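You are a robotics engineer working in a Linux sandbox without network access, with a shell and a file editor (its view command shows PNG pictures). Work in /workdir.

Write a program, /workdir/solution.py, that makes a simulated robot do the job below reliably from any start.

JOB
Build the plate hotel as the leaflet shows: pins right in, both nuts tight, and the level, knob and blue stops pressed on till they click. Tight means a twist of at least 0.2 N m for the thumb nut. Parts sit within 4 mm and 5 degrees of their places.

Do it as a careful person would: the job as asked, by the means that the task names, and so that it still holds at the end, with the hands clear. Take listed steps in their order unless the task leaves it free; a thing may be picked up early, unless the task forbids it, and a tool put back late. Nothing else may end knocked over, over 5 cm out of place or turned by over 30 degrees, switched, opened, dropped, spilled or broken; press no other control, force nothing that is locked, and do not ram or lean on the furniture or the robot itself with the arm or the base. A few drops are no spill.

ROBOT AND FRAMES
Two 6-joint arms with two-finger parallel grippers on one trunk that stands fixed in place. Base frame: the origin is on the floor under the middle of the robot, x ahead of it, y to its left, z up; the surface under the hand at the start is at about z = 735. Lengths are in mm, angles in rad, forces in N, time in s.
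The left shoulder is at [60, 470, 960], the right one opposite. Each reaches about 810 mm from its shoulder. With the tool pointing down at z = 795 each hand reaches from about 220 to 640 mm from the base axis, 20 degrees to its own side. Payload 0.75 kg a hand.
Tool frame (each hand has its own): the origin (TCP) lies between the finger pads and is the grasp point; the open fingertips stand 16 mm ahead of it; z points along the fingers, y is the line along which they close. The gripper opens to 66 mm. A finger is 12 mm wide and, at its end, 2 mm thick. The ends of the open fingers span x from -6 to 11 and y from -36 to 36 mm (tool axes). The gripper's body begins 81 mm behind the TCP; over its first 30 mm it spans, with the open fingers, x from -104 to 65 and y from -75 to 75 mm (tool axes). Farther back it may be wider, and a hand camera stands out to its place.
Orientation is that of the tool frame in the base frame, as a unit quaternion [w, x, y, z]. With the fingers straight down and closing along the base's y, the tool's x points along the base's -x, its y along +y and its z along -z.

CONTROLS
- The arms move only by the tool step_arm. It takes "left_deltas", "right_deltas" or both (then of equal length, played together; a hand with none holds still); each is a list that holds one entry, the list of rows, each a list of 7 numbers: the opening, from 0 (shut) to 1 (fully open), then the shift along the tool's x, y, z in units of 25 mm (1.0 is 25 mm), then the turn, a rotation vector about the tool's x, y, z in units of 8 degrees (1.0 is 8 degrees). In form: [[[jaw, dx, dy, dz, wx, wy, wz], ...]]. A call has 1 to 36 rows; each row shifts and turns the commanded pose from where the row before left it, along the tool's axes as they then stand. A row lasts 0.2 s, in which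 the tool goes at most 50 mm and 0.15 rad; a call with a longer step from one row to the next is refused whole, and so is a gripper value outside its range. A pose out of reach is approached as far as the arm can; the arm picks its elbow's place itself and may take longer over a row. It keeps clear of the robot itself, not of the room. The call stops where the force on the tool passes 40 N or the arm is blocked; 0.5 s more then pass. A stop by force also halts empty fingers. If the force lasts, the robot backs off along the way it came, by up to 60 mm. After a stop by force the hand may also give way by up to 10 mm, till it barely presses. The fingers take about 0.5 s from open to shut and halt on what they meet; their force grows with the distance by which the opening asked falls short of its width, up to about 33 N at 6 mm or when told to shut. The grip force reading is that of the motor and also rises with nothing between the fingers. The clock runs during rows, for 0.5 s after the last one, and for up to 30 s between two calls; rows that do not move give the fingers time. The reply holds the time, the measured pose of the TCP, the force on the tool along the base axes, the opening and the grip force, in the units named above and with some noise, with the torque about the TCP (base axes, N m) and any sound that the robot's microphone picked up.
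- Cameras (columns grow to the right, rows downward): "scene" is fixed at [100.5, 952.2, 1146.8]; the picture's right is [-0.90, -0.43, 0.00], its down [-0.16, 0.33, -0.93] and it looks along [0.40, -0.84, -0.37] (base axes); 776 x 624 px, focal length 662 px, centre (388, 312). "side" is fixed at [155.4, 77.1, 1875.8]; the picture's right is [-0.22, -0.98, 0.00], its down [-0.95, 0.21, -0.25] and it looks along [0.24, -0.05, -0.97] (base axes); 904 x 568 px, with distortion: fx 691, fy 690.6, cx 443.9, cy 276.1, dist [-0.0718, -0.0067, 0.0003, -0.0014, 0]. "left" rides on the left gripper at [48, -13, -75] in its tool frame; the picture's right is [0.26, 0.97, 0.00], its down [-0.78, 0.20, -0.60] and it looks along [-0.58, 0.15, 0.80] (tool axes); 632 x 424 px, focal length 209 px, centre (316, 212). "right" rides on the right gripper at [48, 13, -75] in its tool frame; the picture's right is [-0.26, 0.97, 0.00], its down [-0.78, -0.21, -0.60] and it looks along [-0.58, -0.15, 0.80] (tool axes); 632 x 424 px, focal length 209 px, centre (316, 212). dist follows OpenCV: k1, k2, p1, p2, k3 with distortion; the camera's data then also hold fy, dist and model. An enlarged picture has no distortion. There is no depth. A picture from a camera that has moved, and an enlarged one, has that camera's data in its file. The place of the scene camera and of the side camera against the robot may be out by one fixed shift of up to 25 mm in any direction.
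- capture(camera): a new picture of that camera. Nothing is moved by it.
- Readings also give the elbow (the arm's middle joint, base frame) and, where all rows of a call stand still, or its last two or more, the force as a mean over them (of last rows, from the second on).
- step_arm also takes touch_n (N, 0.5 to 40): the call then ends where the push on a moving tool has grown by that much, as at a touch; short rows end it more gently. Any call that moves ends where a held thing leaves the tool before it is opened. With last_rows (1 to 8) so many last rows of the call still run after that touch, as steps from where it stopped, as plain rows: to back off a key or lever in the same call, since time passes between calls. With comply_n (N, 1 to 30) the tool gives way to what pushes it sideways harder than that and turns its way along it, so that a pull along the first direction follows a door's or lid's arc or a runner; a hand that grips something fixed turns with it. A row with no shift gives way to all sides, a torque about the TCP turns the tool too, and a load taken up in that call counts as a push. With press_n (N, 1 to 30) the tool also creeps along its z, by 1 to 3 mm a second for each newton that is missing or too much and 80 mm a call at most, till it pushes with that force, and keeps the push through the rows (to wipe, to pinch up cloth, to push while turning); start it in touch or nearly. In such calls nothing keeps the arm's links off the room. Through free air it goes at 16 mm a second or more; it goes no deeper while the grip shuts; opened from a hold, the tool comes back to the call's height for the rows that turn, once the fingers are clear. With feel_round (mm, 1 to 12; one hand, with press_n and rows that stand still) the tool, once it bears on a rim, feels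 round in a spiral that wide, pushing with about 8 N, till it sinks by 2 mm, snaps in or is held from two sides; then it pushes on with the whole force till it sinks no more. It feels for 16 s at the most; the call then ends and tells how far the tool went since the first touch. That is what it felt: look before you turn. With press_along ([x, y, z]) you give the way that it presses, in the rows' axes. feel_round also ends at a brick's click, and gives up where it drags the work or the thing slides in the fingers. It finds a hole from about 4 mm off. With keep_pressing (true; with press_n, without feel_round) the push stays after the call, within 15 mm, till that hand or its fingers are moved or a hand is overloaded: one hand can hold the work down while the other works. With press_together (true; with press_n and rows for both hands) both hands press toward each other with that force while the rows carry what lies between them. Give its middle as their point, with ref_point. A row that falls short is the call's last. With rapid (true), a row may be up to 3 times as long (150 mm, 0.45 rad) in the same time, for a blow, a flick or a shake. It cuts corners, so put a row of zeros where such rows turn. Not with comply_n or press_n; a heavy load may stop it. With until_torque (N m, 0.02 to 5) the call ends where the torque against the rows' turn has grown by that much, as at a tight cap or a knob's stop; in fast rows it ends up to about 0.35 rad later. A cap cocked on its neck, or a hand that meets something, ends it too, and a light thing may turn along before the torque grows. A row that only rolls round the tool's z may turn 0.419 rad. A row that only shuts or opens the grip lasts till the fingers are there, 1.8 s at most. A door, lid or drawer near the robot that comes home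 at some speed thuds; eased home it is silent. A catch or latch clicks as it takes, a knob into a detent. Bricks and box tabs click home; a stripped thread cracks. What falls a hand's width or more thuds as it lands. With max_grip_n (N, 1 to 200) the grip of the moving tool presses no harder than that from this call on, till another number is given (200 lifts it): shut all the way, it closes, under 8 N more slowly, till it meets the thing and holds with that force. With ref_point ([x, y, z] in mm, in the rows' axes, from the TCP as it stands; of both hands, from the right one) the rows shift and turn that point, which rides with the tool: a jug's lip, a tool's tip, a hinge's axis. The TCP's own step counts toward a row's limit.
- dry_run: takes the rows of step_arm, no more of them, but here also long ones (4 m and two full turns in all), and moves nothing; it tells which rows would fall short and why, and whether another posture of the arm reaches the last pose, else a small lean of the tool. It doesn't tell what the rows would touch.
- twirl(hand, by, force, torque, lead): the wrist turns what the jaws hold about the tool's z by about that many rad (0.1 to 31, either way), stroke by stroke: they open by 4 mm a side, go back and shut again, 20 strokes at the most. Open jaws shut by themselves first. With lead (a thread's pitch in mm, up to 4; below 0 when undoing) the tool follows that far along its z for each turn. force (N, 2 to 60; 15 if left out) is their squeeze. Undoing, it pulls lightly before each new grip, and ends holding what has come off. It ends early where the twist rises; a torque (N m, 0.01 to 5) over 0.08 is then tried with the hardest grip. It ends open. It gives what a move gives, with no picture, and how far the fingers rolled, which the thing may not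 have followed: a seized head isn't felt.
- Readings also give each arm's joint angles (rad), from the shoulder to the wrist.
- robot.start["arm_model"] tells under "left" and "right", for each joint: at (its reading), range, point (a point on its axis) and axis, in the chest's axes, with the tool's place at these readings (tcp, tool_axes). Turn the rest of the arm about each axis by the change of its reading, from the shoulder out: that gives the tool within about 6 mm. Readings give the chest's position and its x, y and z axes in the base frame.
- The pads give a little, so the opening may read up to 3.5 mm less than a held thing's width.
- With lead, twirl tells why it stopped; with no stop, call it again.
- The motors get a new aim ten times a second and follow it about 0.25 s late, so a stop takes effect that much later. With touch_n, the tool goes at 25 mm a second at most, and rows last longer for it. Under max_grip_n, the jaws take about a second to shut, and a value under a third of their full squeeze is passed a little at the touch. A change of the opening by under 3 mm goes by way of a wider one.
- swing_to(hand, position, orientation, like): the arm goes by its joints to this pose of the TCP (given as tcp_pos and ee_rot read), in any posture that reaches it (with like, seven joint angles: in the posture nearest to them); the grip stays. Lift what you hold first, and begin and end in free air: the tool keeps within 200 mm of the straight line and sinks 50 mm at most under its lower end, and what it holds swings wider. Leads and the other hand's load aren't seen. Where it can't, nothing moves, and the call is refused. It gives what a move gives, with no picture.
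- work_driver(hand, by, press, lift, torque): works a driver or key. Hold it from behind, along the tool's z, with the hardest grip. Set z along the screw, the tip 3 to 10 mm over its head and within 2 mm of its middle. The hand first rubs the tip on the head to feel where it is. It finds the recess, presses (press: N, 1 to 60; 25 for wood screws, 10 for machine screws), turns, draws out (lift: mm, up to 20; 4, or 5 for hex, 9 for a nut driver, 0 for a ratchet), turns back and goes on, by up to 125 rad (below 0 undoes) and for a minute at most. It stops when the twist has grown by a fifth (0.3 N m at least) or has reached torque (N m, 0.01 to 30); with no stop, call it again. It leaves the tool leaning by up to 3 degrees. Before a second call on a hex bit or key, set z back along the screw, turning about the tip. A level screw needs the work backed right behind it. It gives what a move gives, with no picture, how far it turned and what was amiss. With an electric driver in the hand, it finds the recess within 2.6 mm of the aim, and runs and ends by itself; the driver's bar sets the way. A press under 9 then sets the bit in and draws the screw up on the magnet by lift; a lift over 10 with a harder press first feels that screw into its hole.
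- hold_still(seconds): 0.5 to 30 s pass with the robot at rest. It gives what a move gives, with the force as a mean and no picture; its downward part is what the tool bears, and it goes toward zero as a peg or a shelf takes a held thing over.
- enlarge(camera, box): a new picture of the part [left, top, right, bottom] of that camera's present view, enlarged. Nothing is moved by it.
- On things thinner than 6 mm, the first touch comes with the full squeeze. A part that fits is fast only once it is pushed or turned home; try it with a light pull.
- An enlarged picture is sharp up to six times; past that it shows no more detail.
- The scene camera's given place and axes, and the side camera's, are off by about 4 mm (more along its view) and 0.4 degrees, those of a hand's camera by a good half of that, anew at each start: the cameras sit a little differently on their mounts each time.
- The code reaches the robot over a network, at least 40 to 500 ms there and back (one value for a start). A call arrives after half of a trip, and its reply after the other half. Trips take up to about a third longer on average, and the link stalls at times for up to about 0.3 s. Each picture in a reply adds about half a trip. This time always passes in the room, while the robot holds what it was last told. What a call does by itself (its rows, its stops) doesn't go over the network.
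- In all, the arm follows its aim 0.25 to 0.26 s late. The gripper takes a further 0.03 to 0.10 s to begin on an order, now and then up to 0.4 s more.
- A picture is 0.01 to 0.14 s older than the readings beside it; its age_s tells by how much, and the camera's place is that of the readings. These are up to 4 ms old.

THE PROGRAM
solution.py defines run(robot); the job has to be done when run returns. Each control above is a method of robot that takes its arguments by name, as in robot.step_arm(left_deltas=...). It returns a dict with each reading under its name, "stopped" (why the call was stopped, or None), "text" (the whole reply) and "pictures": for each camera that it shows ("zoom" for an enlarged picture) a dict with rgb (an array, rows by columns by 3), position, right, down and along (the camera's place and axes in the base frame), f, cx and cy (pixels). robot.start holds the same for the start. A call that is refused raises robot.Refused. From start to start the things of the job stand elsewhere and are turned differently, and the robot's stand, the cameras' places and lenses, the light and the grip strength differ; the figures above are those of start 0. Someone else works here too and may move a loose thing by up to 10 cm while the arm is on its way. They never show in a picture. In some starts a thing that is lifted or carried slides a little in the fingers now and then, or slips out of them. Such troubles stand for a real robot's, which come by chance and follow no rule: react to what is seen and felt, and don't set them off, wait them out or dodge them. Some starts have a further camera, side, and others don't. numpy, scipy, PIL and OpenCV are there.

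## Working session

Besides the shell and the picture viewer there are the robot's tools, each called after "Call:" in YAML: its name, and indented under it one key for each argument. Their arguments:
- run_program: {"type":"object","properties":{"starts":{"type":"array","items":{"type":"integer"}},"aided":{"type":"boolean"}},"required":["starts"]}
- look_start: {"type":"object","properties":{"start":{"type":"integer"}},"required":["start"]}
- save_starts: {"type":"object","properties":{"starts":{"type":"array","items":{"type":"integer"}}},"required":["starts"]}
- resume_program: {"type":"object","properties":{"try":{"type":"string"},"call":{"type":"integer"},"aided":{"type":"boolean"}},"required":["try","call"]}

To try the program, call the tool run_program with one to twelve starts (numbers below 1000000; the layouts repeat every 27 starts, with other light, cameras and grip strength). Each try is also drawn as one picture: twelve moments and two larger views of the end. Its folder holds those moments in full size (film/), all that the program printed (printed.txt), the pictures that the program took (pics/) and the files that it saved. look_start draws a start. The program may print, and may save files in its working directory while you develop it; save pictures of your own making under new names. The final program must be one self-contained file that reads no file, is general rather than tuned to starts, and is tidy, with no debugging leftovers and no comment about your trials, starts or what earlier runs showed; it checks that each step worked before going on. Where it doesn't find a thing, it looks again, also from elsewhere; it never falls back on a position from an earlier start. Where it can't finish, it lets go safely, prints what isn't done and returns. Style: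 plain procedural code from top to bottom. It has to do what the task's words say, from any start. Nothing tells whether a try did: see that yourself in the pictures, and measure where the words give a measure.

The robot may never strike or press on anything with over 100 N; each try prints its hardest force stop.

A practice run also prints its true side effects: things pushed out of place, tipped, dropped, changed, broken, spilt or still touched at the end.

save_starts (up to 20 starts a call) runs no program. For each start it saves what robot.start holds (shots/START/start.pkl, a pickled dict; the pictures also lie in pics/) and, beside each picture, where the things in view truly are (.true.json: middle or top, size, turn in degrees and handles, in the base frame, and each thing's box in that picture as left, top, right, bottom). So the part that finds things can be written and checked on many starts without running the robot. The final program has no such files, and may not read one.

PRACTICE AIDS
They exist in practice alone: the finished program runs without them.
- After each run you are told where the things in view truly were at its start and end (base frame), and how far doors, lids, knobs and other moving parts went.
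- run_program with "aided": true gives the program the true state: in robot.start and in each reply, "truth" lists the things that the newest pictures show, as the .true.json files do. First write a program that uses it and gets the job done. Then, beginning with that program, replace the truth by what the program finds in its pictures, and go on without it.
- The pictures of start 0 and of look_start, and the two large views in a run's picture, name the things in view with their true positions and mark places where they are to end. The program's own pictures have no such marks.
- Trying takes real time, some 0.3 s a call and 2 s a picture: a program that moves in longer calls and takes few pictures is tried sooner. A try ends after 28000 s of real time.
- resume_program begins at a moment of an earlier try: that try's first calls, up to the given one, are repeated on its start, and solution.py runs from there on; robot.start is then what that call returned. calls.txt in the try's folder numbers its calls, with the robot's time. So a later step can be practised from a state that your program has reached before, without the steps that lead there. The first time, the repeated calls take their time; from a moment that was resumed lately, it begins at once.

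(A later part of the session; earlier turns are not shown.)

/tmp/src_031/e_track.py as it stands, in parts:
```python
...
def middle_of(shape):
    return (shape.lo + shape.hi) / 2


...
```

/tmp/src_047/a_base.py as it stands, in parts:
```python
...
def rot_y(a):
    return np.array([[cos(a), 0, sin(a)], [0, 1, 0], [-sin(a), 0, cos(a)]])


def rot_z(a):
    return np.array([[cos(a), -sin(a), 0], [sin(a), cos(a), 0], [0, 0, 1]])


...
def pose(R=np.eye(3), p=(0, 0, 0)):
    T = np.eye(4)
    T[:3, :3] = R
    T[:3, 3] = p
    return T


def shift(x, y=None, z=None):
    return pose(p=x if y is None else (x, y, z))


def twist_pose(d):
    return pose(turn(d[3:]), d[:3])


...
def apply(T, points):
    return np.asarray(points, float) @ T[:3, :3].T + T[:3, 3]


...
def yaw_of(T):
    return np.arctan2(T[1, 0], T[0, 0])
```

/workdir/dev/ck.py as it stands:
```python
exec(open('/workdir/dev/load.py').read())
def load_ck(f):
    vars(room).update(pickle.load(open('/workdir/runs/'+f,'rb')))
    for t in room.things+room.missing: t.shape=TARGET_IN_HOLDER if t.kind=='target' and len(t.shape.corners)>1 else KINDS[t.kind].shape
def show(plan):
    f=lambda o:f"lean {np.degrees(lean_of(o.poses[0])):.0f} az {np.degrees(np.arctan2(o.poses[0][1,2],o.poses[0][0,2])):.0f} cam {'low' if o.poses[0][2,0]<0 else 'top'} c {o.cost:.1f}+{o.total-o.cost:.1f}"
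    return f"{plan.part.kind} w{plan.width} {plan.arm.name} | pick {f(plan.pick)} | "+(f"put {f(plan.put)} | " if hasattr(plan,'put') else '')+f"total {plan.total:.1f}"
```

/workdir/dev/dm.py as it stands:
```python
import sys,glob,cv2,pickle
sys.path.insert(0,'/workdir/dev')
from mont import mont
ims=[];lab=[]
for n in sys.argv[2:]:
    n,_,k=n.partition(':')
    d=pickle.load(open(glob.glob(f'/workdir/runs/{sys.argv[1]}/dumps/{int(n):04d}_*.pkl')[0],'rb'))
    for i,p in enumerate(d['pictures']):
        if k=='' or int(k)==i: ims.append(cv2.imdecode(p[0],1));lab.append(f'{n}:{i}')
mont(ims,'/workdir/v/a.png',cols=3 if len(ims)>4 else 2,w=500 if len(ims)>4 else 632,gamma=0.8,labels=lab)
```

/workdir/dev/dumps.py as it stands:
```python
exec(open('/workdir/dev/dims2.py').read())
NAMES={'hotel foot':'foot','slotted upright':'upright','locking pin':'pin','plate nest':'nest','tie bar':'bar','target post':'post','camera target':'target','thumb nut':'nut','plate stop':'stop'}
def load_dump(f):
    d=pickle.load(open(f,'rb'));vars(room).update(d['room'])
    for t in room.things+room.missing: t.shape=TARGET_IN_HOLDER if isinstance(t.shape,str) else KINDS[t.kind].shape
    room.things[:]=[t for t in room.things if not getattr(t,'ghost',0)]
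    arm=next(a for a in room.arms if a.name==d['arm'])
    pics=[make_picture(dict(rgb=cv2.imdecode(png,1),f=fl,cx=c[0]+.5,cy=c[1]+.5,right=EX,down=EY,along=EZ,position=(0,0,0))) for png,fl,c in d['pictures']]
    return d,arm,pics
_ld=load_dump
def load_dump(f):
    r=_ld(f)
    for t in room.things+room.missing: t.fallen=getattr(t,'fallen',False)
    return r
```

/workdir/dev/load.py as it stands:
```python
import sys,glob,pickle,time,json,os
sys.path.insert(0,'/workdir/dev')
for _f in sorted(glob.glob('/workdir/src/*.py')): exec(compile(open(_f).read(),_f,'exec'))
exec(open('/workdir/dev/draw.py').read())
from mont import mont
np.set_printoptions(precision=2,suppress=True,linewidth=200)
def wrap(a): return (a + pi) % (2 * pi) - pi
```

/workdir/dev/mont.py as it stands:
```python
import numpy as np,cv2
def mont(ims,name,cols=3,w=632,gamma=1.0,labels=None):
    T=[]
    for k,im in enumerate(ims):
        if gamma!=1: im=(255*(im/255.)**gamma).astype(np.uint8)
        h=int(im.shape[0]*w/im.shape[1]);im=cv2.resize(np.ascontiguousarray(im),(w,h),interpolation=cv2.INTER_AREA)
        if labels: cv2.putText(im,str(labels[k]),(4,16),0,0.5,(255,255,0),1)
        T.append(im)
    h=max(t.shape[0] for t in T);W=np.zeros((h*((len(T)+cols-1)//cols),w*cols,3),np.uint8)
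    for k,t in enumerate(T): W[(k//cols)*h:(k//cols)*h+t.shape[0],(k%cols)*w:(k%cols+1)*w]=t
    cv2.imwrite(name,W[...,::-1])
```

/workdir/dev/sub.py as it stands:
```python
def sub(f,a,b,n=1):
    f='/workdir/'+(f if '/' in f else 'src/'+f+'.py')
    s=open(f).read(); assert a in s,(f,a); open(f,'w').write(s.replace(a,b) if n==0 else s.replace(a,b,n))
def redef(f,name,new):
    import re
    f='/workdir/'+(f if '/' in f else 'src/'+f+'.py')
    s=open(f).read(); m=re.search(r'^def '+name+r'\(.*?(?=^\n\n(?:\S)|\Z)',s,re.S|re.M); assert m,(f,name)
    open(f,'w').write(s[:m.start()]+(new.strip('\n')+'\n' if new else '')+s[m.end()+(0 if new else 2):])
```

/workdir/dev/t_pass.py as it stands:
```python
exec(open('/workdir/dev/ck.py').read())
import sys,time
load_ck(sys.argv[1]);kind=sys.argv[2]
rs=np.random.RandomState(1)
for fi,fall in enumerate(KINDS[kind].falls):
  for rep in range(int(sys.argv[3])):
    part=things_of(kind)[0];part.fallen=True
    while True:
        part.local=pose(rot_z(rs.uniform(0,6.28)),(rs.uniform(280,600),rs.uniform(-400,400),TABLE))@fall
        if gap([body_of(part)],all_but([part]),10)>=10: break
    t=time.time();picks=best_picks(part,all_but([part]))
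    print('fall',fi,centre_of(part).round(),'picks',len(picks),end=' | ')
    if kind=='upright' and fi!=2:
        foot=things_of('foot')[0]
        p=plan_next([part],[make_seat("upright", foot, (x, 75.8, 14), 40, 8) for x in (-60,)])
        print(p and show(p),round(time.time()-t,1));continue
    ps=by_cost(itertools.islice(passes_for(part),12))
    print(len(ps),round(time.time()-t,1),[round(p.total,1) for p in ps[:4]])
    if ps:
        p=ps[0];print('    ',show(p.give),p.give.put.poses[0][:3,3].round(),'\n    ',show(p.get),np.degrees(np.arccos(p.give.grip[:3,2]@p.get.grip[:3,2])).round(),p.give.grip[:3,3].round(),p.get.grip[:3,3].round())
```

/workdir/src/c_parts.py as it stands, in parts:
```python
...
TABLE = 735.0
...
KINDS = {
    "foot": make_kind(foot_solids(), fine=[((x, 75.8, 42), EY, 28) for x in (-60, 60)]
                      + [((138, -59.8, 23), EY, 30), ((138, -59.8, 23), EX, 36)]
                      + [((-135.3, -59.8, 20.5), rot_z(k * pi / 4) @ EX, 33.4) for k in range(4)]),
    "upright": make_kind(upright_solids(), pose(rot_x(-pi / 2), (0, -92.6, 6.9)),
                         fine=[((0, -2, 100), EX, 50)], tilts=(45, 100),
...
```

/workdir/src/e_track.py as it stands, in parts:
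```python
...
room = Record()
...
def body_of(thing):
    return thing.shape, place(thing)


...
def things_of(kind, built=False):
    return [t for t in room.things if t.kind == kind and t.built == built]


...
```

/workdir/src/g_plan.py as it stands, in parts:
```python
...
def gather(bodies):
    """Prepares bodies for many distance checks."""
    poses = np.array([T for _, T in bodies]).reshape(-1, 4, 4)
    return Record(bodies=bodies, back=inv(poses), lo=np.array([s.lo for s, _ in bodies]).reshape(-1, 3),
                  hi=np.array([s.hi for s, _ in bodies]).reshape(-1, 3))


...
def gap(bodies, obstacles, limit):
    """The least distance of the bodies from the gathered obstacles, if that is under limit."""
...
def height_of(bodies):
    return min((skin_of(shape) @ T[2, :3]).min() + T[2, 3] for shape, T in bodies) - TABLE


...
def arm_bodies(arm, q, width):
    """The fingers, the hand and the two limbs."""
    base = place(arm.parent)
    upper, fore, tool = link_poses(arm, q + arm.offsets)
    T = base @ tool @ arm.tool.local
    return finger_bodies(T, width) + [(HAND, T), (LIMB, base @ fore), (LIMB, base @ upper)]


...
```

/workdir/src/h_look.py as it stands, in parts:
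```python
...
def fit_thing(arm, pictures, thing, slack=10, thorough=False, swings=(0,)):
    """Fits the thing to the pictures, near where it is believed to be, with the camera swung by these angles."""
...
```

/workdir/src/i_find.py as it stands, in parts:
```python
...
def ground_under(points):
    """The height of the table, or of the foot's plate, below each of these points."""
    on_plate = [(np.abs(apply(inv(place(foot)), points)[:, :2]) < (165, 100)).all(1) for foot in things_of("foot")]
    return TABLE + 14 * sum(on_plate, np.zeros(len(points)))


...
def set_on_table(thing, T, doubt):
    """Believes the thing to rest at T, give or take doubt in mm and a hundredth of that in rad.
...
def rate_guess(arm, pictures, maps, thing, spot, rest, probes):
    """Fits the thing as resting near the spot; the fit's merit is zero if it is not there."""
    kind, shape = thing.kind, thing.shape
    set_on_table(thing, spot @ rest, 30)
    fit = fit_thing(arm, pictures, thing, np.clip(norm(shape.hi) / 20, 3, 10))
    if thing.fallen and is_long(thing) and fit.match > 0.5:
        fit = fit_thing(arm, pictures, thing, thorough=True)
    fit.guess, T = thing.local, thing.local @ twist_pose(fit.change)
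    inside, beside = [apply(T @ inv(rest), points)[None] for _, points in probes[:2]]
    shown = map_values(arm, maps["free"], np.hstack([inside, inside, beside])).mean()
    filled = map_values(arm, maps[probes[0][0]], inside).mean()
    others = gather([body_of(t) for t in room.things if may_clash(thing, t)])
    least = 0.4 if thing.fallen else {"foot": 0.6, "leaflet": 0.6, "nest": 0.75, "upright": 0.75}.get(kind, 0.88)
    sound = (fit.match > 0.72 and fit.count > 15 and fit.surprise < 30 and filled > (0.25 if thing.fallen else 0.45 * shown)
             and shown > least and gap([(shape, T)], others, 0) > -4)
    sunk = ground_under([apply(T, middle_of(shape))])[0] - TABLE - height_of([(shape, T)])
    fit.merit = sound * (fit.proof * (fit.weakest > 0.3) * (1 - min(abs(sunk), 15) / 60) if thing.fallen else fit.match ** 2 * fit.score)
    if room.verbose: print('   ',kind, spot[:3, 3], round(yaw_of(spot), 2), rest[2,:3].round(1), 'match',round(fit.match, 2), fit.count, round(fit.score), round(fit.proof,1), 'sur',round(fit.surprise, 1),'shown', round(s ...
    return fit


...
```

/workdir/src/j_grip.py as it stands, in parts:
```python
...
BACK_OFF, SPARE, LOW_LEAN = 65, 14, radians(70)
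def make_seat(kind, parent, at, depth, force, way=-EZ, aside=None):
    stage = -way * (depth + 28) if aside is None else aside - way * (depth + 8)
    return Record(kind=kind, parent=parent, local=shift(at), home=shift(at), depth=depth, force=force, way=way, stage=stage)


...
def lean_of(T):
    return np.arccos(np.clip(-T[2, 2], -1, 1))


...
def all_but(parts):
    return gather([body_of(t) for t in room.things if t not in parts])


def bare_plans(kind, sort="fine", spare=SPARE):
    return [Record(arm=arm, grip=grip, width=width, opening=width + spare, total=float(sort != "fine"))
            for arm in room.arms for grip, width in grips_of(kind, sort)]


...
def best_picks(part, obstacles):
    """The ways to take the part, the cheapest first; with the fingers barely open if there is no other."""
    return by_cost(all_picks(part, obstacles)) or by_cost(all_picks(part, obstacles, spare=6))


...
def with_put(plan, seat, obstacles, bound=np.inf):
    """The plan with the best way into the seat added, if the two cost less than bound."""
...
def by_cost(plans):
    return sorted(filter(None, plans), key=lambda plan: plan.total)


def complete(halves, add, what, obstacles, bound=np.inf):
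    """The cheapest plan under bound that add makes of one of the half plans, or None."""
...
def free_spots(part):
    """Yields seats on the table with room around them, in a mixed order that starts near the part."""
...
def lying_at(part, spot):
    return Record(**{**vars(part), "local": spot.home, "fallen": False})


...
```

```bash
cd /workdir; cat > /tmp/t.py <<'EOF'
exec(open('/workdir/dev/ck.py').read())
load_ck('047_start133/ck_63.pkl')
for kind,fi,xy in (('nest',0,(549,-365)),('upright',2,(538,-367))):
    part=things_of(kind)[0];part.fallen=True;keep=part.local
    rs=np.random.RandomState(0)
    while True:
        part.local=pose(rot_z(rs.uniform(0,6.28)),(*(xy+rs.uniform(-30,30,2)),TABLE))@KINDS[kind].falls[fi]
        if gap([body_of(part)],all_but([part]),10)>=10: break
    obstacles, rest = all_but([part]), KINDS[part.kind].rest
    picks, spots = best_picks(part, obstacles), list(free_spots(part))[::2]
    print(kind,len(picks),len(spots),room.bench,[(p.arm.name[0],p.width,round(np.degrees(lean_of(p.pick.poses[0])))) for p in picks][:40])
    takers = by_cost(next(filter(None, (with_put(plan, spot, obstacles, 3) for spot in spots)), None)
                     for plan in bare_plans(part.kind, "spare") if picks and lean_of(rest @ plan.grip) < radians(42))
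    print([(p.arm.name[0],round(np.degrees(lean_of(rest@p.grip))),round(p.total,1)) for p in takers])
    print(np.array([s.local[:2,3] for s in spots]).round().tolist()[:60])
    part.local=keep
EOF
python /tmp/t.py
```

```text
nest 32 15 (array([ 225.44, -482.6 ]), array([857.96, 480.23])) [('r', 30, 1), ('r', 30, 1), ('r', 30, 6), ('r', 30, 6), ('r', 30, 9), ('r', 30, 14), ('r', 30, 14), ('r', 30, 21), ('r', 30, 21), ('r', 30, 29), ('r', 30, 36), ('r', 30, 9), ('r', 30, 29), ('r', 30, 36), ('r', 30, 16), ('r', 30, 16), ('r', 30, 9), ('r', 30, 9), ('r', 30, 1), ('r', 30, 1), ('r', 30, 16), ('r', 30, 6), ('r', 30, 24), ('r', 30, 6), ('r', 30, 14), ('r', 30, 14), ('r', 30, 31), ('r', 30, 21), ('r', 30, 29), ('r', 30, 21), ('r', 30, 29), ('r', 30, 16)]
[('l', 0, np.float64(1.0)), ('l', 0, np.float64(1.0)), ('l', 0, np.float64(1.0)), ('l', 0, np.float64(1.0)), ('r', 0, np.float64(1.0)), ('r', 0, np.float64(1.0)), ('r', 0, np.float64(1.0)), ('r', 0, np.float64(1.0)), ('l', 8, np.float64(1.0)), ('l', 8, np.float64(1.0)), ('l', 8, np.float64(1.0)), ('l', 8, np.float64(1.0)), ('r', 8, np.float64(1.0)), ('r', 8, np.float64(1.0)), ('r', 8, np.float64(1.0)), ('r', 8, np.float64(1.0)), ('r', 8, np.float64(1.0)), ('r', 8, np.float64(1.0)), ('r', 8, np.float64(1.0)), ('r', 8, np.float64(1.0)), ('l', 15, np.float64(1.0)), ('l', 15, np.float64(1.0)), ('r', 15, np.float64(1.0)), ('r', 15, np.float64(1.0)), ('l', 23, np.float64(1.0)), ('r', 15, np.float64(1.0)), ('l', 8, np.float64(1.0)), ('r', 15, np.float64(1.0)), ('l', 23, np.float64(1.0)), ('l', 15, np.float64(1.0)), ('l', 30, np.float64(1.0)), ('l', 30, np.float64(1.0)), ('r', 23, np.float64(1.0)), ('l', 8, np.float64(1.0)), ('r', 23, np.float64(1.0)), ('r', 23, np.float64(1.0)), ('r', 15, np.float64(1.0)), ('r', 15, np.float64(1.0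)), ('r', 15, np.float64(1.0)), ('r', 15, np.float64(1.0)), ('r', 30, np.float64(1.0)), ('l', 15, np.float64(1.0)), ('r', 38, np.float64(1.0)), ('r', 22, np.float64(1.1)), ('r', 23, np.float64(1.1)), ('r', 38, np.float64(1.1)), ('l', 8, np.float64(1.1)), ('r', 30, np.float64(1.1)), ('l', 23, np.float64(1.1)), ('l', 8, np.float64(1.1)), ('l', 23, np.float64(1.1)), ('l', 30, np.float64(1.2)), ('l', 30, np.float64(1.2)), ('r', 30, np.float64(1.2)), ('l', 38, np.float64(1.2)), ('l', 38, np.float64(1.2)), ('l', 15, np.float64(1.3)), ('r', 38, np.float64(1.3)), ('l', 38, np.float64(1.3)), ('l', 15, np.float64(1.3)), ('r', 38, np.float64(1.3)), ('l', 15, np.float64(1.4)), ('r', 30, np.float64(1.4)), ('l', 30, np.float64(1.4)), ('l', 30, np.float64(1.5)), ('r', 38, np.float64(1.5)), ('l', 22, np.float64(1.5)), ('l', 22, np.float64(1.6)), ('l', 22, np.float64(1.6)), ('l', 38, np.float64(1.6)), ('l', 38, np.float64(1.7)), ('r', 30, np.float64(1.7)), ('r', 38, np.float64(1.7)), ('r', 22, np.float64(1.7)), ('r', 30, np.float64(1.8)), ('r', 22, np.float64(1.8)), ('r', 30, np.float64(1.8)), ('r', 22, np.float64(1.9)), ('l', 38, np.float64(2.1)), ('r', 30, np.float64(2.2)), ('r', 38, np.float64(2.2)), ('l', 15, np.float64(2.4)), ('l', 30, np.float64(2.4)), ('r', 38, np.float64(2.5))]
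[[521.0, -350.0], [551.0, -367.0], [566.0, -385.0], [570.0, -384.0], [578.0, -394.0], [608.0, -371.0], [666.0, -394.0], [672.0, -385.0], [668.0, -341.0], [571.0, -361.0], [709.0, -357.0], [686.0, -367.0], [349.0, 227.0], [617.0, -328.0], [695.0, -375.0]]
upright 27 42 (array([ 225.44, -482.6 ]), array([857.96, 480.23])) [('r', 50, 0), ('r', 50, 0), ('r', 50, 7), ('r', 50, 7), ('r', 50, 8), ('r', 50, 8), ('r', 50, 8), ('r', 50, 0), ('r', 50, 15), ('r', 50, 15), ('r', 50, 15), ('r', 50, 8), ('r', 50, 15), ('r', 50, 22), ('r', 50, 22), ('r', 50, 7), ('r', 50, 0), ('r', 50, 15), ('r', 50, 7), ('r', 50, 15), ('r', 50, 22), ('r', 50, 15), ('r', 50, 22), ('r', 50, 15), ('r', 50, 30), ('r', 50, 22), ('r', 50, 30)]
[('l', 0, np.float64(1.0)), ('l', 0, np.float64(1.0)), ('l', 0, np.float64(1.0)), ('l', 0, np.float64(1.0)), ('r', 0, np.float64(1.3))]
[[683.0, -384.0], [488.0, -253.0], [512.0, -402.0], [520.0, -378.0], [667.0, -468.0], [567.0, -389.0], [764.0, -295.0], [525.0, -401.0], [653.0, -293.0], [627.0, -315.0], [593.0, -397.0], [532.0, 436.0], [766.0, -211.0], [603.0, -286.0], [510.0, -407.0], [664.0, -315.0], [585.0, -145.0], [566.0, -409.0], [723.0, -472.0], [778.0, -454.0], [762.0, 124.0], [617.0, 35.0], [769.0, 278.0], [762.0, 21.0], [435.0, 166.0], [526.0, 470.0], [499.0, 244.0], [526.0, 354.0], [389.0, 465.0], [480.0, 387.0], [490.0, 241.0], [438.0, 279.0], [461.0, 224.0], [537.0, 412.0], [571.0, 245.0], [478.0, 177.0], [545.0, 230.0], [631.0, 418.0], [570.0, 227.0], [563.0, 429.0], [530.0, 404.0], [502.0, 271.0]]
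```

```bash
cd /workdir; cat > /tmp/e.py <<'EOF'
exec(open('/workdir/dev/sub.py').read())
redef('j_grip','passes_for','''
def passes_for(part):
    """Yields pairs of plans: one hand holds an overturned part in the air, the other takes it and lays it down."""
    obstacles, rest = all_but([part]), KINDS[part.kind].rest
    picks = best_picks(part, obstacles)
    spots = [spot for _ in range(3) for spot in itertools.islice(free_spots(part), 60) if picks]
    takers = by_cost(next(filter(None, (with_put(plan, spot, obstacles, 3) for spot in spots)), None)
                     for plan in bare_plans(part.kind) + bare_plans(part.kind, "spare")
                     if lean_of(rest @ plan.grip) < radians(48))
    draws = room.chance.uniform((250, -90, 130, -1, 0.8, -pi), (400, 90, 320, 1, LOW_LEAN, pi), (4000, 6))
    for (x, y, z, heading, lean, roll), pick in zip(draws, itertools.cycle(picks)):
        R = rot_z(pick.arm.side * pi / 2 + heading) @ rot_y(pi - lean) @ rot_z(roll)
        spot = make_seat(part.kind, None, (0, 0, 0), 0, 0)
        spot.local = spot.home = pose(R, (x, y, TABLE + z)) @ inv(pick.grip)
        give = with_put(pick, spot, obstacles)
        if give and gap([(part.shape, spot.local)], obstacles, 30) >= 30:
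            around = gather(obstacles.bodies + arm_bodies(give.arm, give.put.path[0], give.opening))
            get = complete([plan for plan in takers if plan.arm is not give.arm], with_pick, lying_at(part, spot), around)
            if get:
                yield Record(give=give, get=get, total=give.total + get.total)
''')
EOF
python /tmp/e.py; (time python dev/t_pass.py 047_start133/ck_63.pkl nest 6 2>&1 | tail -30) & (python dev/t_pass.py 047_start133/ck_63.pkl upright 5 2>&1 | grep -A2 'fall 2' > /tmp/o2; ) ; wait; cat /tmp/o2
```

```text
fall 0 [ 299. -303.  754.] picks 28 | 12 3.5 [np.float64(2.5), np.float64(2.5), np.float64(2.6), np.float64(2.8)]
     nest w30 right | pick lean 24 az 139 cam low c 0.2+0.3 | put lean 64 az 103 cam top c 0.1+0.0 | total 1.6 [361. -53. 935.] 
     nest w30 left | pick lean 59 az -96 cam top c 0.8+0.0 | put lean 38 az -177 cam low c 0.1+0.0 | total 0.9 120.0 [  0. -13.  15.] [ 0. 34. 36.]
fall 0 [291. 216. 754.] picks 29 | 12 3.0 [np.float64(2.3), np.float64(3.1), np.float64(3.2), np.float64(3.2)]
     nest w30 left | pick lean 29 az -162 cam low c 0.2+0.0 | put lean 64 az -110 cam top c 0.1+0.0 | total 1.3 [385. -19. 888.] 
     nest w30 right | pick lean 66 az 104 cam top c 1.0+0.0 | put lean 30 az 2 cam low c 0.0+0.0 | total 1.0 120.0 [  0. -18.  15.] [ 0. 27. 37.]
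fall 0 [ 549. -365.  754.] picks 13 | 12 3.6 [np.float64(2.4), np.float64(2.5), np.float64(2.5), np.float64(2.6)]
     nest w30 right | pick lean 16 az 8 cam low c 0.1+0.0 | put lean 53 az 99 cam top c 0.2+0.0 | total 1.2 [290. -36. 865.] 
     nest w30 left | pick lean 67 az -88 cam top c 1.0+0.0 | put lean 45 az 178 cam low c 0.2+0.0 | total 1.2 120.0 [  0. -15.  15.] [ 0. 16. 36.]
fall 0 [ 486. -311.  754.] picks 42 | 12 3.1 [np.float64(2.6), np.float64(2.9), np.float64(3.1), np.float64(3.2)]
     nest w30 right | pick lean 44 az 91 cam low c 0.5+0.1 | put lean 69 az 147 cam top c 0.5+0.0 | total 2.0 [ 321.  -25. 1044.] 
     nest w30 left | pick lean 43 az -27 cam top c 0.4+0.1 | put lean 23 az -173 cam low c 0.0+0.0 | total 0.5 112.0 [  0. -21.  16.] [ 0.  8. 37.]
fall 0 [ 596. -347.  754.] picks 25 | 12 3.1 [np.float64(2.2), np.float64(2.4), np.float64(2.6), np.float64(3.0)]
     nest w30 right | pick lean 9 az 34 cam top c 0.1+0.0 | put lean 67 az 90 cam low c 0.1+0.0 | total 1.3 [ 365.  -73. 1037.] 
     nest w30 left | pick lean 63 az -107 cam top c 0.8+0.0 | put lean 45 az -177 cam low c 0.1+0.0 | total 1.0 127.0 [  0. -11.  15.] [ 0. 16. 36.]
fall 0 [ 511. -359.  754.] picks 28 | 12 3.2 [np.float64(3.1), np.float64(3.2), np.float64(3.2), np.float64(3.3)]
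     nest w30 right | pick lean 31 az -39 cam low c 0.3+0.3 | put lean 62 az 35 cam top c 0.2+0.0 | total 1.8 [345.  20. 903.] 
     nest w30 left | pick lean 65 az -143 cam top c 1.0+0.0 | put lean 22 az 5 cam low c 0.3+0.0 | total 1.3 128.0 [  0. -12.  15.] [ 0. 32. 37.]
fall 2 [528. 306. 747.] picks 37 | 12 4.9 [np.float64(2.7), np.float64(2.9), np.float64(3.1), np.float64(3.2)]
     upright w50 left | pick lean 45 az 91 cam low c 0.5+0.4 | put lean 69 az -112 cam top c 0.1+0.0 | total 2.0 [338.  10. 933.] 
     upright w50 right | pick lean 38 az 87 cam top c 0.3+0.0 | put lean 30 az 98 cam low c 0.1+0.3 | total 0.7 105.0 [ 0. 10. 71.] [  0. -13. 103.]
fall 2 [ 583. -366.  747.] picks 20 | 12 5.4 [np.float64(3.0), np.float64(3.3), np.float64(3.7), np.float64(3.9)]
     upright w50 right | pick lean 7 az 178 cam top c 0.0+0.0 | put lean 63 az 103 cam low c 0.1+0.0 | total 1.1 [ 392.   47. 1049.] 
     upright w50 left | pick lean 69 az -100 cam top c 1.0+0.0 | put lean 45 az -46 cam low c 0.3+0.6 | total 1.9 128.0 [ 0. 11. 69.] [  0. -12. 106.]
fall 2 [453. 328. 747.] picks 47 | 12 5.0 [np.float64(2.7), np.float64(2.8), np.float64(2.8), np.float64(2.9)]
     upright w50 left | pick lean 22 az -94 cam top c 0.2+0.3 | put lean 67 az -90 cam low c 0.2+0.0 | total 1.7 [351.  56. 865.] 
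     upright w50 right | pick lean 53 az 87 cam top c 0.7+0.0 | put lean 38 az 97 cam low c 0.1+0.3 | total 1.1 120.0 [ 0.  9. 72.] [  0. -13. 104.]
fall 2 [ 538. -367.  747.] picks 12 | 12 4.7 [np.float64(2.3), np.float64(2.3), np.float64(2.4), np.float64(2.6)]
     upright w50 right | pick lean 15 az 8 cam low c 0.0+0.0 | put lean 61 az 131 cam top c 0.1+0.0 | total 1.2 [ 354.   23. 1029.] 
     upright w50 left | pick lean 68 az -35 cam top c 1.0+0.0 | put lean 38 az 88 cam low c 0.1+0.0 | total 1.1 128.0 [ 0. 11. 65.] [  0. -13. 104.]
fall 2 [472. 368. 747.] picks 50 | 12 4.6 [np.float64(2.6), np.float64(2.6), np.float64(2.8), np.float64(2.8)]
     upright w50 left | pick lean 37 az 70 cam low c 0.3+0.0 | put lean 67 az -116 cam top c 0.1+0.0 | total 1.5 [377.  68. 939.] 
     upright w50 right | pick lean 42 az 93 cam top c 0.4+0.0 | put lean 38 az -28 cam low c 0.1+0.6 | total 1.1 105.0 [ 0. 10. 69.] [  0. -13. 104.]
real	0m20.347s
user	0m20.103s
sys	0m0.072s
```

```bash
cd /workdir; python dev/t_fall2.py upright '048_start5' 5:114 V 2>&1 | grep -v 'False$' | cut -c1-200 | tail -20; cat src/d_fit.py | sed -n 95,170p
```

```text
    upright [552.72 267.21 735.  ] 2.09 [0. 1. 0.] match 0.89 254 226 159.0 sur 1.0 shown 0.8 filled 0.92 weakest 0.83 True
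    upright [508.64 240.76 735.  ] -1.05 [0. 1. 0.] match 0.76 152 86 44.8 sur 1.0 shown 0.56 filled 0.72 weakest 0.63 True
5:114   r128    5s FOUND [579 281 738.] up [-0 -0 -1.] h -8 err [-3 -1 -9.] tilt 90

def edge_equations(pictures, S, T, width):
    """Soft matches of the samples to picture edges about width pixels off."""
    J, miss, weight = np.zeros((len(S), 6)), np.zeros(len(S)), np.zeros(len(S))
    usable = np.zeros(len(S), bool)
    for k, picture in enumerate(pictures):
        mine = S[:, 7] == k
        if mine.any():
            uv, normal, J[mine], usable[mine] = edge_geometry(picture, S[mine], T)
            offset, strength = edge_peaks(picture, uv, normal, int(2.5 * width + 1))
            belief = strength * np.exp(-0.5 * (offset / width) ** 2)
            total = belief.sum(1)
            miss[mine] = (belief * offset).sum(1) / (total + 1e-9)
            weight[mine] = total / (total + 0.25) * usable[mine]
    return J, miss, weight, usable


def slide_to_fit(pictures, shape, T, blockers, spread):
    """T slid to where most of the shape's edges meet those in the pictures.

    It slides along its own axes, and along the twist by which the covariance spread moves it most.
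    """
    S = edges_in_view(pictures, [(shape, np.eye(4))], T, blockers, 2.5)
    S = S[::len(S) // 150 + 1]
    if len(S) < 8:
        return T
    J = edge_equations(pictures, S, T, 1)[0]
    rates, twists = np.linalg.eig(spread @ J.T @ J / len(S))
    loosest = twists[:, rates.real.argmax()].real
    loosest = loosest / np.percentile(np.abs(J @ loosest), 80)
    moves = [shift(axis * d) for axis in np.eye(3) for d in np.arange(-12, 12, 0.6)]
    moves += [screw_pose(loosest * d) for d in np.arange(-45, 45, 1.2)]
    rows = np.vstack([np.c_[apply(M, S[:, :3]), S[:, 3:6] @ M[:3, :3].T, S[:, 6:]] for M in moves])
    return T @ moves[edge_equations(pictures, rows, T, 1)[2].reshape(len(moves), -1).sum(1).argmax()]


def fit_pose(pictures, bodies, T, spread, blockers=(), widths=(6, 4, 3, 2, 1.4, 1), prior=None):
    """Moves T so that the bodies' edges meet those in the pictures.

    spread gives the prior's deviations for a twist of T (or its covariance). Returns the
    pose, its covariance, the count of outline samples, the share of them that was matched (in all,
    and in the weakest direction), a score for the edges found, and a proof that also counts
    those not found against it.
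    """
    prior = T if prior is None else prior
    spread = np.asarray(spread, float)
    belief = inv(spread if spread.ndim == 2 else np.diag(spread ** 2))
    result = Record(pose=T, cov=inv(belief), match=0.0, weakest=0.0, count=0, score=0.0, proof=0.0)
    for stage, width in enumerate(widths):
        if stage % 2 == 0:
            S = edges_in_view(pictures, bodies, T, blockers)
            if len(S) < 8:
                return result
        for _ in range(3):
            J, miss, weight, usable = edge_equations(pictures, S, T, width)
            w = weight / (1.5 * max(width, 1)) ** 2
            info = (J.T * w) @ J + belief
            step = np.linalg.solve(info, J.T @ (w * miss) - belief @ twist_of(inv(prior) @ T))
            T = T @ twist_pose(step)
            if np.abs(J @ step).mean() < 0.05 * width:
                break
    outline = usable & (S[:, 6] == 1)
    normals = unit(J[outline, :3] @ T[:2, :3].T)
    shares = np.linalg.eigvals(inv(normals.T @ normals + np.eye(2)) @ (normals.T * (weight[outline] > 0.4)) @ normals)
    return Record(pose=T, cov=inv(info), count=int(outline.sum()), score=float(weight.sum()), weakest=shares.real.min(),
                  proof=float(weight.sum() - 0.25 * (usable & (S[:, 6] > 0)).sum()),
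                  match=float((weight[outline] > 0.4).mean()) if outline.any() else 0.0)
```

```bash
cd /workdir; python dev/t_fall2.py upright '048_start5' 5:114 V 2>&1 | cut -c1-170 | head -24; python dev/dm.py 048_start5 114
```

```text
    upright [583.57 284.84 735.  ] 2.09 [ 0. -1.  0.] match 0.71 355 235 142.5 sur 0.2 shown 0.86 filled 1.0 weakest 0.49 False
    upright [583.57 284.84 735.  ] -1.05 [ 0. -1.  0.] match 0.48 343 133 44.0 sur 13.8 shown 0.86 filled 0.83 weakest 0.44 False
    upright [517.46 245.17 735.  ] 2.09 [ 0. -1.  0.] match 0.66 220 129 70.7 sur 0.3 shown 0.56 filled 0.65 weakest 0.58 False
    upright [517.46 245.17 735.  ] -1.05 [ 0. -1.  0.] match 0.63 279 157 87.5 sur 1.1 shown 0.51 filled 0.48 weakest 0.61 False
    upright [627.65 311.28 735.  ] -1.0 [ 0. -1.  0.] match 0.63 277 154 80.9 sur 0.6 shown 0.6 filled 0.88 weakest 0.54 False
    upright [627.65 311.28 735.  ] 2.14 [ 0. -1.  0.] match 0.54 339 181 96.6 sur 2.8 shown 0.66 filled 0.91 weakest 0.33 False
    upright [586.8  261.85 735.  ] 0.55 [-1.  0.  0.] match 0.21 258 47 -17.1 sur 6.0 shown 0.61 filled 0.93 weakest 0.17 False
    upright [586.8  261.85 735.  ] -2.59 [-1.  0.  0.] match 0.17 322 48 -32.4 sur 4.5 shown 0.66 filled 0.32 weakest 0.14 False
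    upright [639.24 296.81 735.  ] 0.55 [-1.  0.  0.] match 0.31 231 81 20.7 sur 3.7 shown 0.5 filled 0.97 weakest 0.27 False
    upright [639.24 296.81 735.  ] -2.59 [-1.  0.  0.] match 0.14 275 58 -10.9 sur 7.4 shown 0.52 filled 0.76 weakest 0.09 False
    upright [534.37 235.63 735.  ] 0.44 [-1.  0.  0.] match 0.49 144 91 55.4 sur 1.1 shown 0.87 filled 0.85 weakest 0.22 False
    upright [534.37 235.63 735.  ] -2.7 [-1.  0.  0.] match 0.14 273 63 -8.0 sur 6.3 shown 0.89 filled 0.22 weakest 0.13 False
    upright [495.04 266.22 735.  ] -3.09 [-1.  0.  0.] match 0.13 148 18 -22.1 sur 2.5 shown 0.58 filled 0.49 weakest 0.05 False
    upright [495.04 266.22 735.  ] 0.05 [-1.  0.  0.] match 0.13 184 29 -17.1 sur 1.6 shown 0.49 filled 0.16 weakest 0.05 False
    upright [573.69 266.22 735.  ] -2.65 [1. 0. 0.] match 0.13 150 66 28.0 sur 10.5 shown 0.93 filled 0.77 weakest 0.05 False
    upright [573.69 266.22 735.  ] 0.49 [1. 0. 0.] match 0.37 189 89 42.0 sur 1.0 shown 0.86 filled 1.0 weakest 0.08 False
    upright [621.76 292.44 735.  ] -2.65 [1. 0. 0.] match 0.26 238 56 -3.1 sur 7.5 shown 0.59 filled 0.83 weakest 0.24 False
    upright [621.76 292.44 735.  ] 0.49 [1. 0. 0.] match 0.22 272 60 -7.8 sur 4.9 shown 0.71 filled 0.9 weakest 0.1 False
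    upright [530. 240. 735.] -2.54 [1. 0. 0.] match 0.32 183 43 -3.2 sur 8.4 shown 0.86 filled 0.62 weakest 0.3 False
    upright [530. 240. 735.] 0.6 [1. 0. 0.] match 0.35 217 77 20.0 sur 1.5 shown 0.79 filled 0.85 weakest 0.05 False
    upright [665.46 318.65 735.  ] -2.65 [1. 0. 0.] match 0.17 247 58 -7.1 sur 2.2 shown 0.34 filled 0.88 weakest 0.14 False
    upright [665.46 318.65 735.  ] 0.49 [1. 0. 0.] match 0.14 257 49 -15.1 sur 12.9 shown 0.3 filled 0.95 weakest 0.13 False
    upright [552.72 267.21 735.  ] 2.09 [0. 1. 0.] match 0.89 254 226 159.0 sur 1.0 shown 0.8 filled 0.92 weakest 0.83 True
    upright [552.72 267.21 735.  ] -1.05 [0. 1. 0.] match 0.62 222 115 56.1 sur 3.9 shown 0.72 filled 0.9 weakest 0.6 False
```

View /workdir/v/a.png

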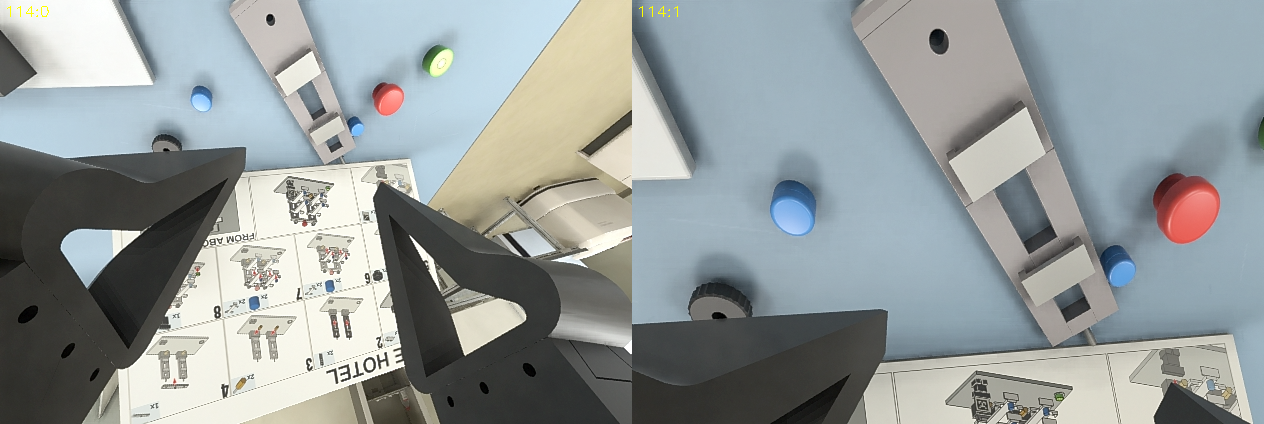

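```bash
cd /workdir; cat > /tmp/t.py <<'EOF'
exec(open('/workdir/dev/dumps.py').read())
d,arm,pics=load_dump('/workdir/runs/048_start5/dumps/0114_find_upright.pkl')
thing=next(t for t in room.missing if t.kind=='upright' and t.fallen)
rest=KINDS['upright'].rest
spot=pose(rot_z(2.09),(583.57,284.84,735))
ims=[]
for fallen in (False,True):
  for th in (False,True):
    thing.fallen=fallen;set_on_table(thing,spot@rest,30);thing.fallen=True
    fit=fit_thing(arm,pics,thing,10,thorough=th)
    T=thing.local@twist_pose(fit.change)
    print(fallen,th,round(fit.match,2),fit.count,round(fit.score),round(fit.proof),apply(T,middle_of(thing.shape)),(T@inv(rest))[2,:3],yaw_of(T@inv(rest)))
print([t for t in d['truth'] if 'upright' in t['name']])
EOF
python /tmp/t.py; cat src/e_track.py | sed -n 50,115p
```

```text
False False 0.72 356 241 148 [566.55 274.01 747.36] [-0.  0.  1.] 2.0962942469925228
False True 0.72 356 241 148 [566.55 274.01 747.36] [-0.  0.  1.] 2.0962942469925228
True False 0.72 355 233 141 [566.24 273.83 746.61] [-0.01  0.04  1.  ] 2.0966444465751506
True True 0.72 355 233 141 [566.24 273.83 746.61] [-0.01  0.04  1.  ] 2.0966444465751506
[{'name': 'slotted upright', 'centre': [582.0, 282.0, 747.0], 'size': [50.0, 23.0, 208.0], 'yaw': -60.0, 'tilt': 90, 'foot_top_z': [735.0, 758.0]}, {'name': 'slotted upright', 'centre': [525.0, -90.0, 853.0], 'size': [50.0, 23.0, 208.0], 'yaw': -90.0, 'tilt': 0, 'foot_top_z': [749.0, 957.0]}]
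    """Takes in that the quantity with rates H and covariance S changed and now has this covariance."""
    gain = room.cov @ H.T @ inv(S)
    errors = gain @ change
    room.cov = room.cov - gain @ (S - cov) @ gain.T
    room.cov = (room.cov + room.cov.T) / 2
    for node in room.nodes:
        if node.offsets is None:
            node.local = node.local @ twist_pose(errors[node.slot])
        else:
            node.offsets = node.offsets + errors[node.slot]
            node.local = tool_pose(node, node.q + node.offsets)


def measure(node, base, Z, noise):
    """Takes in that the node stands at Z in base, give or take the covariance noise."""
    believed, H = relative(node, base)
    S = H @ room.cov @ H.T + noise
    correct(H, S, twist_of(inv(believed) @ Z), np.zeros((6, 6)))


def loosen(node, noise, kept=1.0):
    """Lets the node's own pose stray by the covariance noise; kept is the share that it remembers."""
    room.cov[node.slot] *= kept
    room.cov[:, node.slot] *= kept
    room.cov[node.slot, node.slot] += noise


def hand_over(node, parent):
    """From now on the node rides with this parent."""
    local, H = relative(node, parent)
    A = np.eye(len(room.cov))
    A[node.slot] = H
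    room.cov = A @ room.cov @ A.T
    node.parent, node.local = parent, local


def add_thing(kind, parent, local, spread=(0,) * 6):
    thing = add_node(parent, local, spread, kind=kind, shape=KINDS[kind].shape, built=False, fast=False,
                     fallen=False, home=None, seat=None)
    room.things.append(thing)
    return thing


def body_of(thing):
    return thing.shape, place(thing)


def centre_of(thing):
    return apply(place(thing), middle_of(thing.shape))


def is_long(thing):
    return size_of(thing.shape) > 150


def upright_frame(thing):
    """The frame at the thing's middle that has the room's axes, in the thing's own frame."""
    return pose(place(thing)[:3, :3].T, middle_of(thing.shape))


def things_of(kind, built=False):
    return [t for t in room.things if t.kind == kind and t.built == built]


def rides_on(thing, node):
    return thing is not None and (thing is node or rides_on(thing.parent, node))
```

```bash
cd /workdir; cat > /tmp/e.py <<'EOF'
exec(open('/workdir/dev/sub.py').read())
sub('d_fit','''    moves = [shift(axis * d) for axis in np.eye(3) for d in np.arange(-12, 12, 0.6)]
''','''    reaches = np.clip(np.sqrt(np.diag(spread)), 12, 30)
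    moves = [shift(axis * d) for axis, reach in zip(np.eye(3), reaches) for d in np.arange(-reach, reach, 0.6)]
''')
sub('i_find','''    sound = (fit.match > 0.72 and fit.count > 15 and fit.surprise < 30 and filled > (0.25 if thing.fallen else 0.45 * shown)
             and shown > least and gap([(shape, T)], others, 0) > -4)
    sunk = ground_under([apply(T, middle_of(shape))])[0] - TABLE - height_of([(shape, T)])
    fit.merit = sound * (fit.proof * (fit.weakest > 0.3) * (1 - min(abs(sunk), 15) / 60) if thing.fallen else fit.match ** 2 * fit.score)
''','''    sound = (fit.match > 0.72 and fit.count > 15 and fit.surprise < 30 and shown > least
             and gap([(shape, T)], others, 0) > -4)
    if thing.fallen:
        sunk = ground_under([apply(T, middle_of(shape))])[0] - TABLE - height_of([(shape, T)])
        fit.merit = (sound and filled > 0.25 and fit.weakest > 0.3) * fit.proof * (1 - min(abs(sunk), 15) / 60)
    else:
        fit.merit = (sound and filled > 0.45 * shown) * fit.match ** 2 * fit.score
''')
EOF
python /tmp/e.py; (python dev/t_fall2.py upright '048_start[57]' 2>&1 | cut -c1-150 > /tmp/o1) & python dev/t_fall2.py upright '048_start1[23]' 2>&1 | cut -c1-150; wait; cat /tmp/o1
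```

```text
12:50   r320    7s FOUND [482 315 745.] up [-0  0  1.] h -2 err [ 5  1 -2.] tilt 90
Traceback (most recent call last):
  File "/workdir/dev/t_fall2.py", line 14, in <module>
    t0=time.time();ok=find_in_view(arm,pics,thing,d['near'])
                      ~~~~~~~~~~~~^^^^^^^^^^^^^^^^^^^^^^^^^^
  File "/workdir/src/i_find.py", line 212, in find_in_view
    for fit in guesses(arm, pictures, maps, thing, near) if "table" in maps else ():
               ^^^^^^^^^^^^^^^^^^^^^^^^^^^^^^^^^^^^^^^^^^^^^^^^^^^^^^^^^^^^^^^^^^^^
  File "/workdir/src/i_find.py", line 190, in fallen_guesses
    yield from guesses_at(arm, pictures, maps, thing, near, [kind.rest] + kind.falls)
               ~~~~~~~~~~^^^^^^^^^^^^^^^^^^^^^^^^^^^^^^^^^^^^^^^^^^^^^^^^^^^^^^^^^^^^
  File "/workdir/src/i_find.py", line 203, in guesses_at
    fits += [rate_guess(arm, pictures, maps, thing, spot @ pose(rot_z(2 * pi * k / flips)), rest, probes)
             ~~~~~~~~~~^^^^^^^^^^^^^^^^^^^^^^^^^^^^^^^^^^^^^^^^^^^^^^^^^^^^^^^^^^^^^^^^^^^^^^^^^^^^^^^^^^
  File "/workdir/src/i_find.py", line 151, in rate_guess
    fit = fit_thing(arm, pictures, thing, thorough=True)
  File "/workdir/src/h_look.py", line 74, in fit_thing
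    start = slide_to_fit(widest, shape, fit.pose, blockers, S) if fit.match < 0.92 else fit.pose
            ~~~~~~~~~~~~^^^^^^^^^^^^^^^^^^^^^^^^^^^^^^^^^^^^^^
  File "/workdir/src/d_fit.py", line 129, in slide_to_fit
    return T @ moves[edge_equations(pictures, rows, T, 1)[2].reshape(len(moves), -1).sum(1).argmax()]
                     ~~~~~~~~~~~~~~^^^^^^^^^^^^^^^^^^^^^^
  File "/workdir/src/d_fit.py", line 104, in edge_equations
    offset, strength = edge_peaks(picture, uv, normal, int(2.5 * width + 1))
                       ~~~~~~~~~~^^^^^^^^^^^^^^^^^^^^^^^^^^^^^^^^^^^^^^^^^^^
  File "/workdir/src/d_fit.py", line 85, in edge_peaks
    tone = read_pixels(picture.tone, grid)
  File "/workdir/src/d_fit.py", line 24, in read_pixels
    found = cv2.remap(image, flat, None, cv2.INTER_LINEAR, borderMode=cv2.BORDER_REPLICATE)
cv2.error: OpenCV(4.12.0) /io/opencv/modules/imgproc/src/imgwarp.cpp:1713: error: (-215:Assertion failed) dst.cols < SHRT_MAX && dst.rows < SHRT_MAX &

5:111   r320    7s FOUND [579 280 748.] up [0 0 1.] h 1 err [-3 -2  1.] tilt 90
Traceback (most recent call last):
  File "/workdir/dev/t_fall2.py", line 14, in <module>
    t0=time.time();ok=find_in_view(arm,pics,thing,d['near'])
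                      ~~~~~~~~~~~~^^^^^^^^^^^^^^^^^^^^^^^^^^
  File "/workdir/src/i_find.py", line 212, in find_in_view
    for fit in guesses(arm, pictures, maps, thing, near) if "table" in maps else ():
               ^^^^^^^^^^^^^^^^^^^^^^^^^^^^^^^^^^^^^^^^^^^^^^^^^^^^^^^^^^^^^^^^^^^^
  File "/workdir/src/i_find.py", line 190, in fallen_guesses
    yield from guesses_at(arm, pictures, maps, thing, near, [kind.rest] + kind.falls)
               ~~~~~~~~~~^^^^^^^^^^^^^^^^^^^^^^^^^^^^^^^^^^^^^^^^^^^^^^^^^^^^^^^^^^^^
  File "/workdir/src/i_find.py", line 203, in guesses_at
    fits += [rate_guess(arm, pictures, maps, thing, spot @ pose(rot_z(2 * pi * k / flips)), rest, probes)
             ~~~~~~~~~~^^^^^^^^^^^^^^^^^^^^^^^^^^^^^^^^^^^^^^^^^^^^^^^^^^^^^^^^^^^^^^^^^^^^^^^^^^^^^^^^^^
  File "/workdir/src/i_find.py", line 151, in rate_guess
    fit = fit_thing(arm, pictures, thing, thorough=True)
  File "/workdir/src/h_look.py", line 74, in fit_thing
    start = slide_to_fit(widest, shape, fit.pose, blockers, S) if fit.match < 0.92 else fit.pose
            ~~~~~~~~~~~~^^^^^^^^^^^^^^^^^^^^^^^^^^^^^^^^^^^^^^
  File "/workdir/src/d_fit.py", line 129, in slide_to_fit
    return T @ moves[edge_equations(pictures, rows, T, 1)[2].reshape(len(moves), -1).sum(1).argmax()]
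                     ~~~~~~~~~~~~~~^^^^^^^^^^^^^^^^^^^^^^
  File "/workdir/src/d_fit.py", line 104, in edge_equations
    offset, strength = edge_peaks(picture, uv, normal, int(2.5 * width + 1))
                       ~~~~~~~~~~^^^^^^^^^^^^^^^^^^^^^^^^^^^^^^^^^^^^^^^^^^^
  File "/workdir/src/d_fit.py", line 85, in edge_peaks
    tone = read_pixels(picture.tone, grid)
  File "/workdir/src/d_fit.py", line 24, in read_pixels
    found = cv2.remap(image, flat, None, cv2.INTER_LINEAR, borderMode=cv2.BORDER_REPLICATE)
cv2.error: OpenCV(4.12.0) /io/opencv/modules/imgproc/src/imgwarp.cpp:1713: error: (-215:Assertion failed) dst.cols < SHRT_MAX && dst.rows < SHRT_MAX &
```

```bash
cd /workdir; sed -n 1,94p src/d_fit.py
```

```text
# ---------------------------------------------------------------- fitting shapes to pictures
# Poses here are in the camera's frame: x right, y down, z along the view.

def make_picture(raw):
    rgb = np.asarray(raw["rgb"])[..., :3]
    tone = np.log(cv2.GaussianBlur(rgb.astype(np.float32), (0, 0), 0.7) + 25)
    return Record(rgb=rgb, tone=tone, f=float(raw["f"]), size=np.array(rgb.shape[1::-1]),
                  centre=np.array([raw["cx"], raw["cy"]]) - 0.5,
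                  pose=pose(Rotation.from_matrix(np.array([raw["right"], raw["down"], raw["along"]]).T)
                            .as_matrix(), raw["position"]))


def project(picture, points):
    return points[..., :2] / np.maximum(points[..., 2:], 1e-3) * picture.f + picture.centre


def in_picture(picture, points, margin=4):
    uv = project(picture, points)
    return (points[..., 2] > 20) & (uv > margin).all(-1) & (uv < picture.size - 1 - margin).all(-1)


def read_pixels(image, uv):
    flat = uv.reshape(len(uv), -1, 2).astype(np.float32)
    found = cv2.remap(image, flat, None, cv2.INTER_LINEAR, borderMode=cv2.BORDER_REPLICATE)
    return found.reshape(uv.shape[:-1] + image.shape[2:])


def unhidden(points, blockers):
    """Which camera-frame points no blocker (shape, pose, margin) hides."""
    free = np.ones(len(points), bool)
    for shape, T, margin in blockers:
        back = inv(T)
        eye, local = back[:3, 3], apply(back, points)
        rate = np.where(np.abs(local - eye) < 1e-6, 1e-6, local - eye)
        t = np.sort([(shape.lo - 2 * margin - eye) / rate, (shape.hi + 2 * margin - eye) / rate], axis=0)
        near = free & (np.maximum(t[0].max(1), 0) < np.minimum(t[1].min(1), 1))
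        if near.any():
            free[near] = ~sight_blocked(shape, eye, local[near], margin).any(1)
    return free


def edges_in_view(pictures, bodies, T, blockers, spacing=3.5):
    """The visible edge samples of bodies [(shape, pose in T's frame)].

    Rows of [point, tangent, sort, index of the sharpest picture of it]. The sort is 1 for
    an outline, 2 for a hole or a printed line and else 0.
    """
    rows = []
    for i, (shape, B) in enumerate(bodies):
        eye = inv(T @ B)[:3, 3]
        S = facing_edges(shape, eye)
        X = apply(T @ B, S[:, :3])
        which, scale = np.full(len(S), -1), np.zeros(len(S))
        for k in np.argsort([p.f for p in pictures]):
            seen = in_picture(pictures[k], X)
            which[seen], scale[seen] = k, pictures[k].f / X[seen, 2]
        keep = np.arange(len(S)) * 0.618034 % 1 < 2 * scale / spacing
        if keep.any():
            S, X, which = S[keep], X[keep], which[keep]
            own = sight_blocked(shape, eye, S[:, :3])
            keep = ~(own & (S[:, 12:13] != np.arange(own.shape[1]))).any(1)
            others = [(s, T @ C, -0.2) for j, (s, C) in enumerate(bodies) if j != i]
            keep[keep] = unhidden(X[keep], list(blockers) + others)
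            sort = np.where(S[:, 12] < own.shape[1], S[:, 13], 2)
            rows.append(np.c_[apply(B, S[:, :3]), S[:, 3:6] @ B[:3, :3].T, sort, which][keep])
    return np.vstack(rows + [np.zeros((0, 8))])


def edge_geometry(picture, S, T):
    """Pixel, normal and the normal's rate of change with a twist of T, for each sample."""
    X, D = apply(T, S[:, :3]), S[:, 3:6] @ T[:3, :3].T
    tangent = D[:, :2] - X[:, :2] * D[:, 2:] / X[:, 2:]
    usable = norm(tangent, axis=1) > 0.25
    normal = unit(tangent) @ [[0, 1], [-1, 0]]
    slope = np.c_[normal, -(normal * X[:, :2]).sum(1) / X[:, 2]] * picture.f / X[:, 2:] @ T[:3, :3]
    return project(picture, X), normal, np.c_[slope, np.cross(S[:, :3], slope)], usable


def edge_peaks(picture, uv, normal, reach):
    """Where along each normal the picture has an edge, and how distinct it is (0 to 1)."""
    across = np.arange(-reach - 2, reach + 3.0)
    tangent = normal @ [[0, 1], [-1, 0]]
    grid = (uv[:, None, None] + across[None, :, None, None] * normal[:, None, None]
            + np.array([-1.5, 0, 1.5])[None, None, :, None] * tangent[:, None, None])
    tone = read_pixels(picture.tone, grid)
    mean = tone.mean(2)
    step = norm(mean[:, 2:] - mean[:, :-2], axis=2) / 2
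    skew = norm(tone[:, 1:-1, 2] - tone[:, 1:-1, 0], axis=2) / 3
    left, mid, right = step[:, :-2], step[:, 1:-1], step[:, 2:]
    peak = (mid >= left) & (mid > right) & (skew[:, 1:-1] < 0.5 * mid + 0.004)
    offset = across[2:-2] + 0.5 * (left - right) / np.minimum(left - 2 * mid + right, -1e-6) * peak
    strength = np.maximum(mid - 0.015, 0)
    return offset, peak * strength / (strength + 0.06)
```

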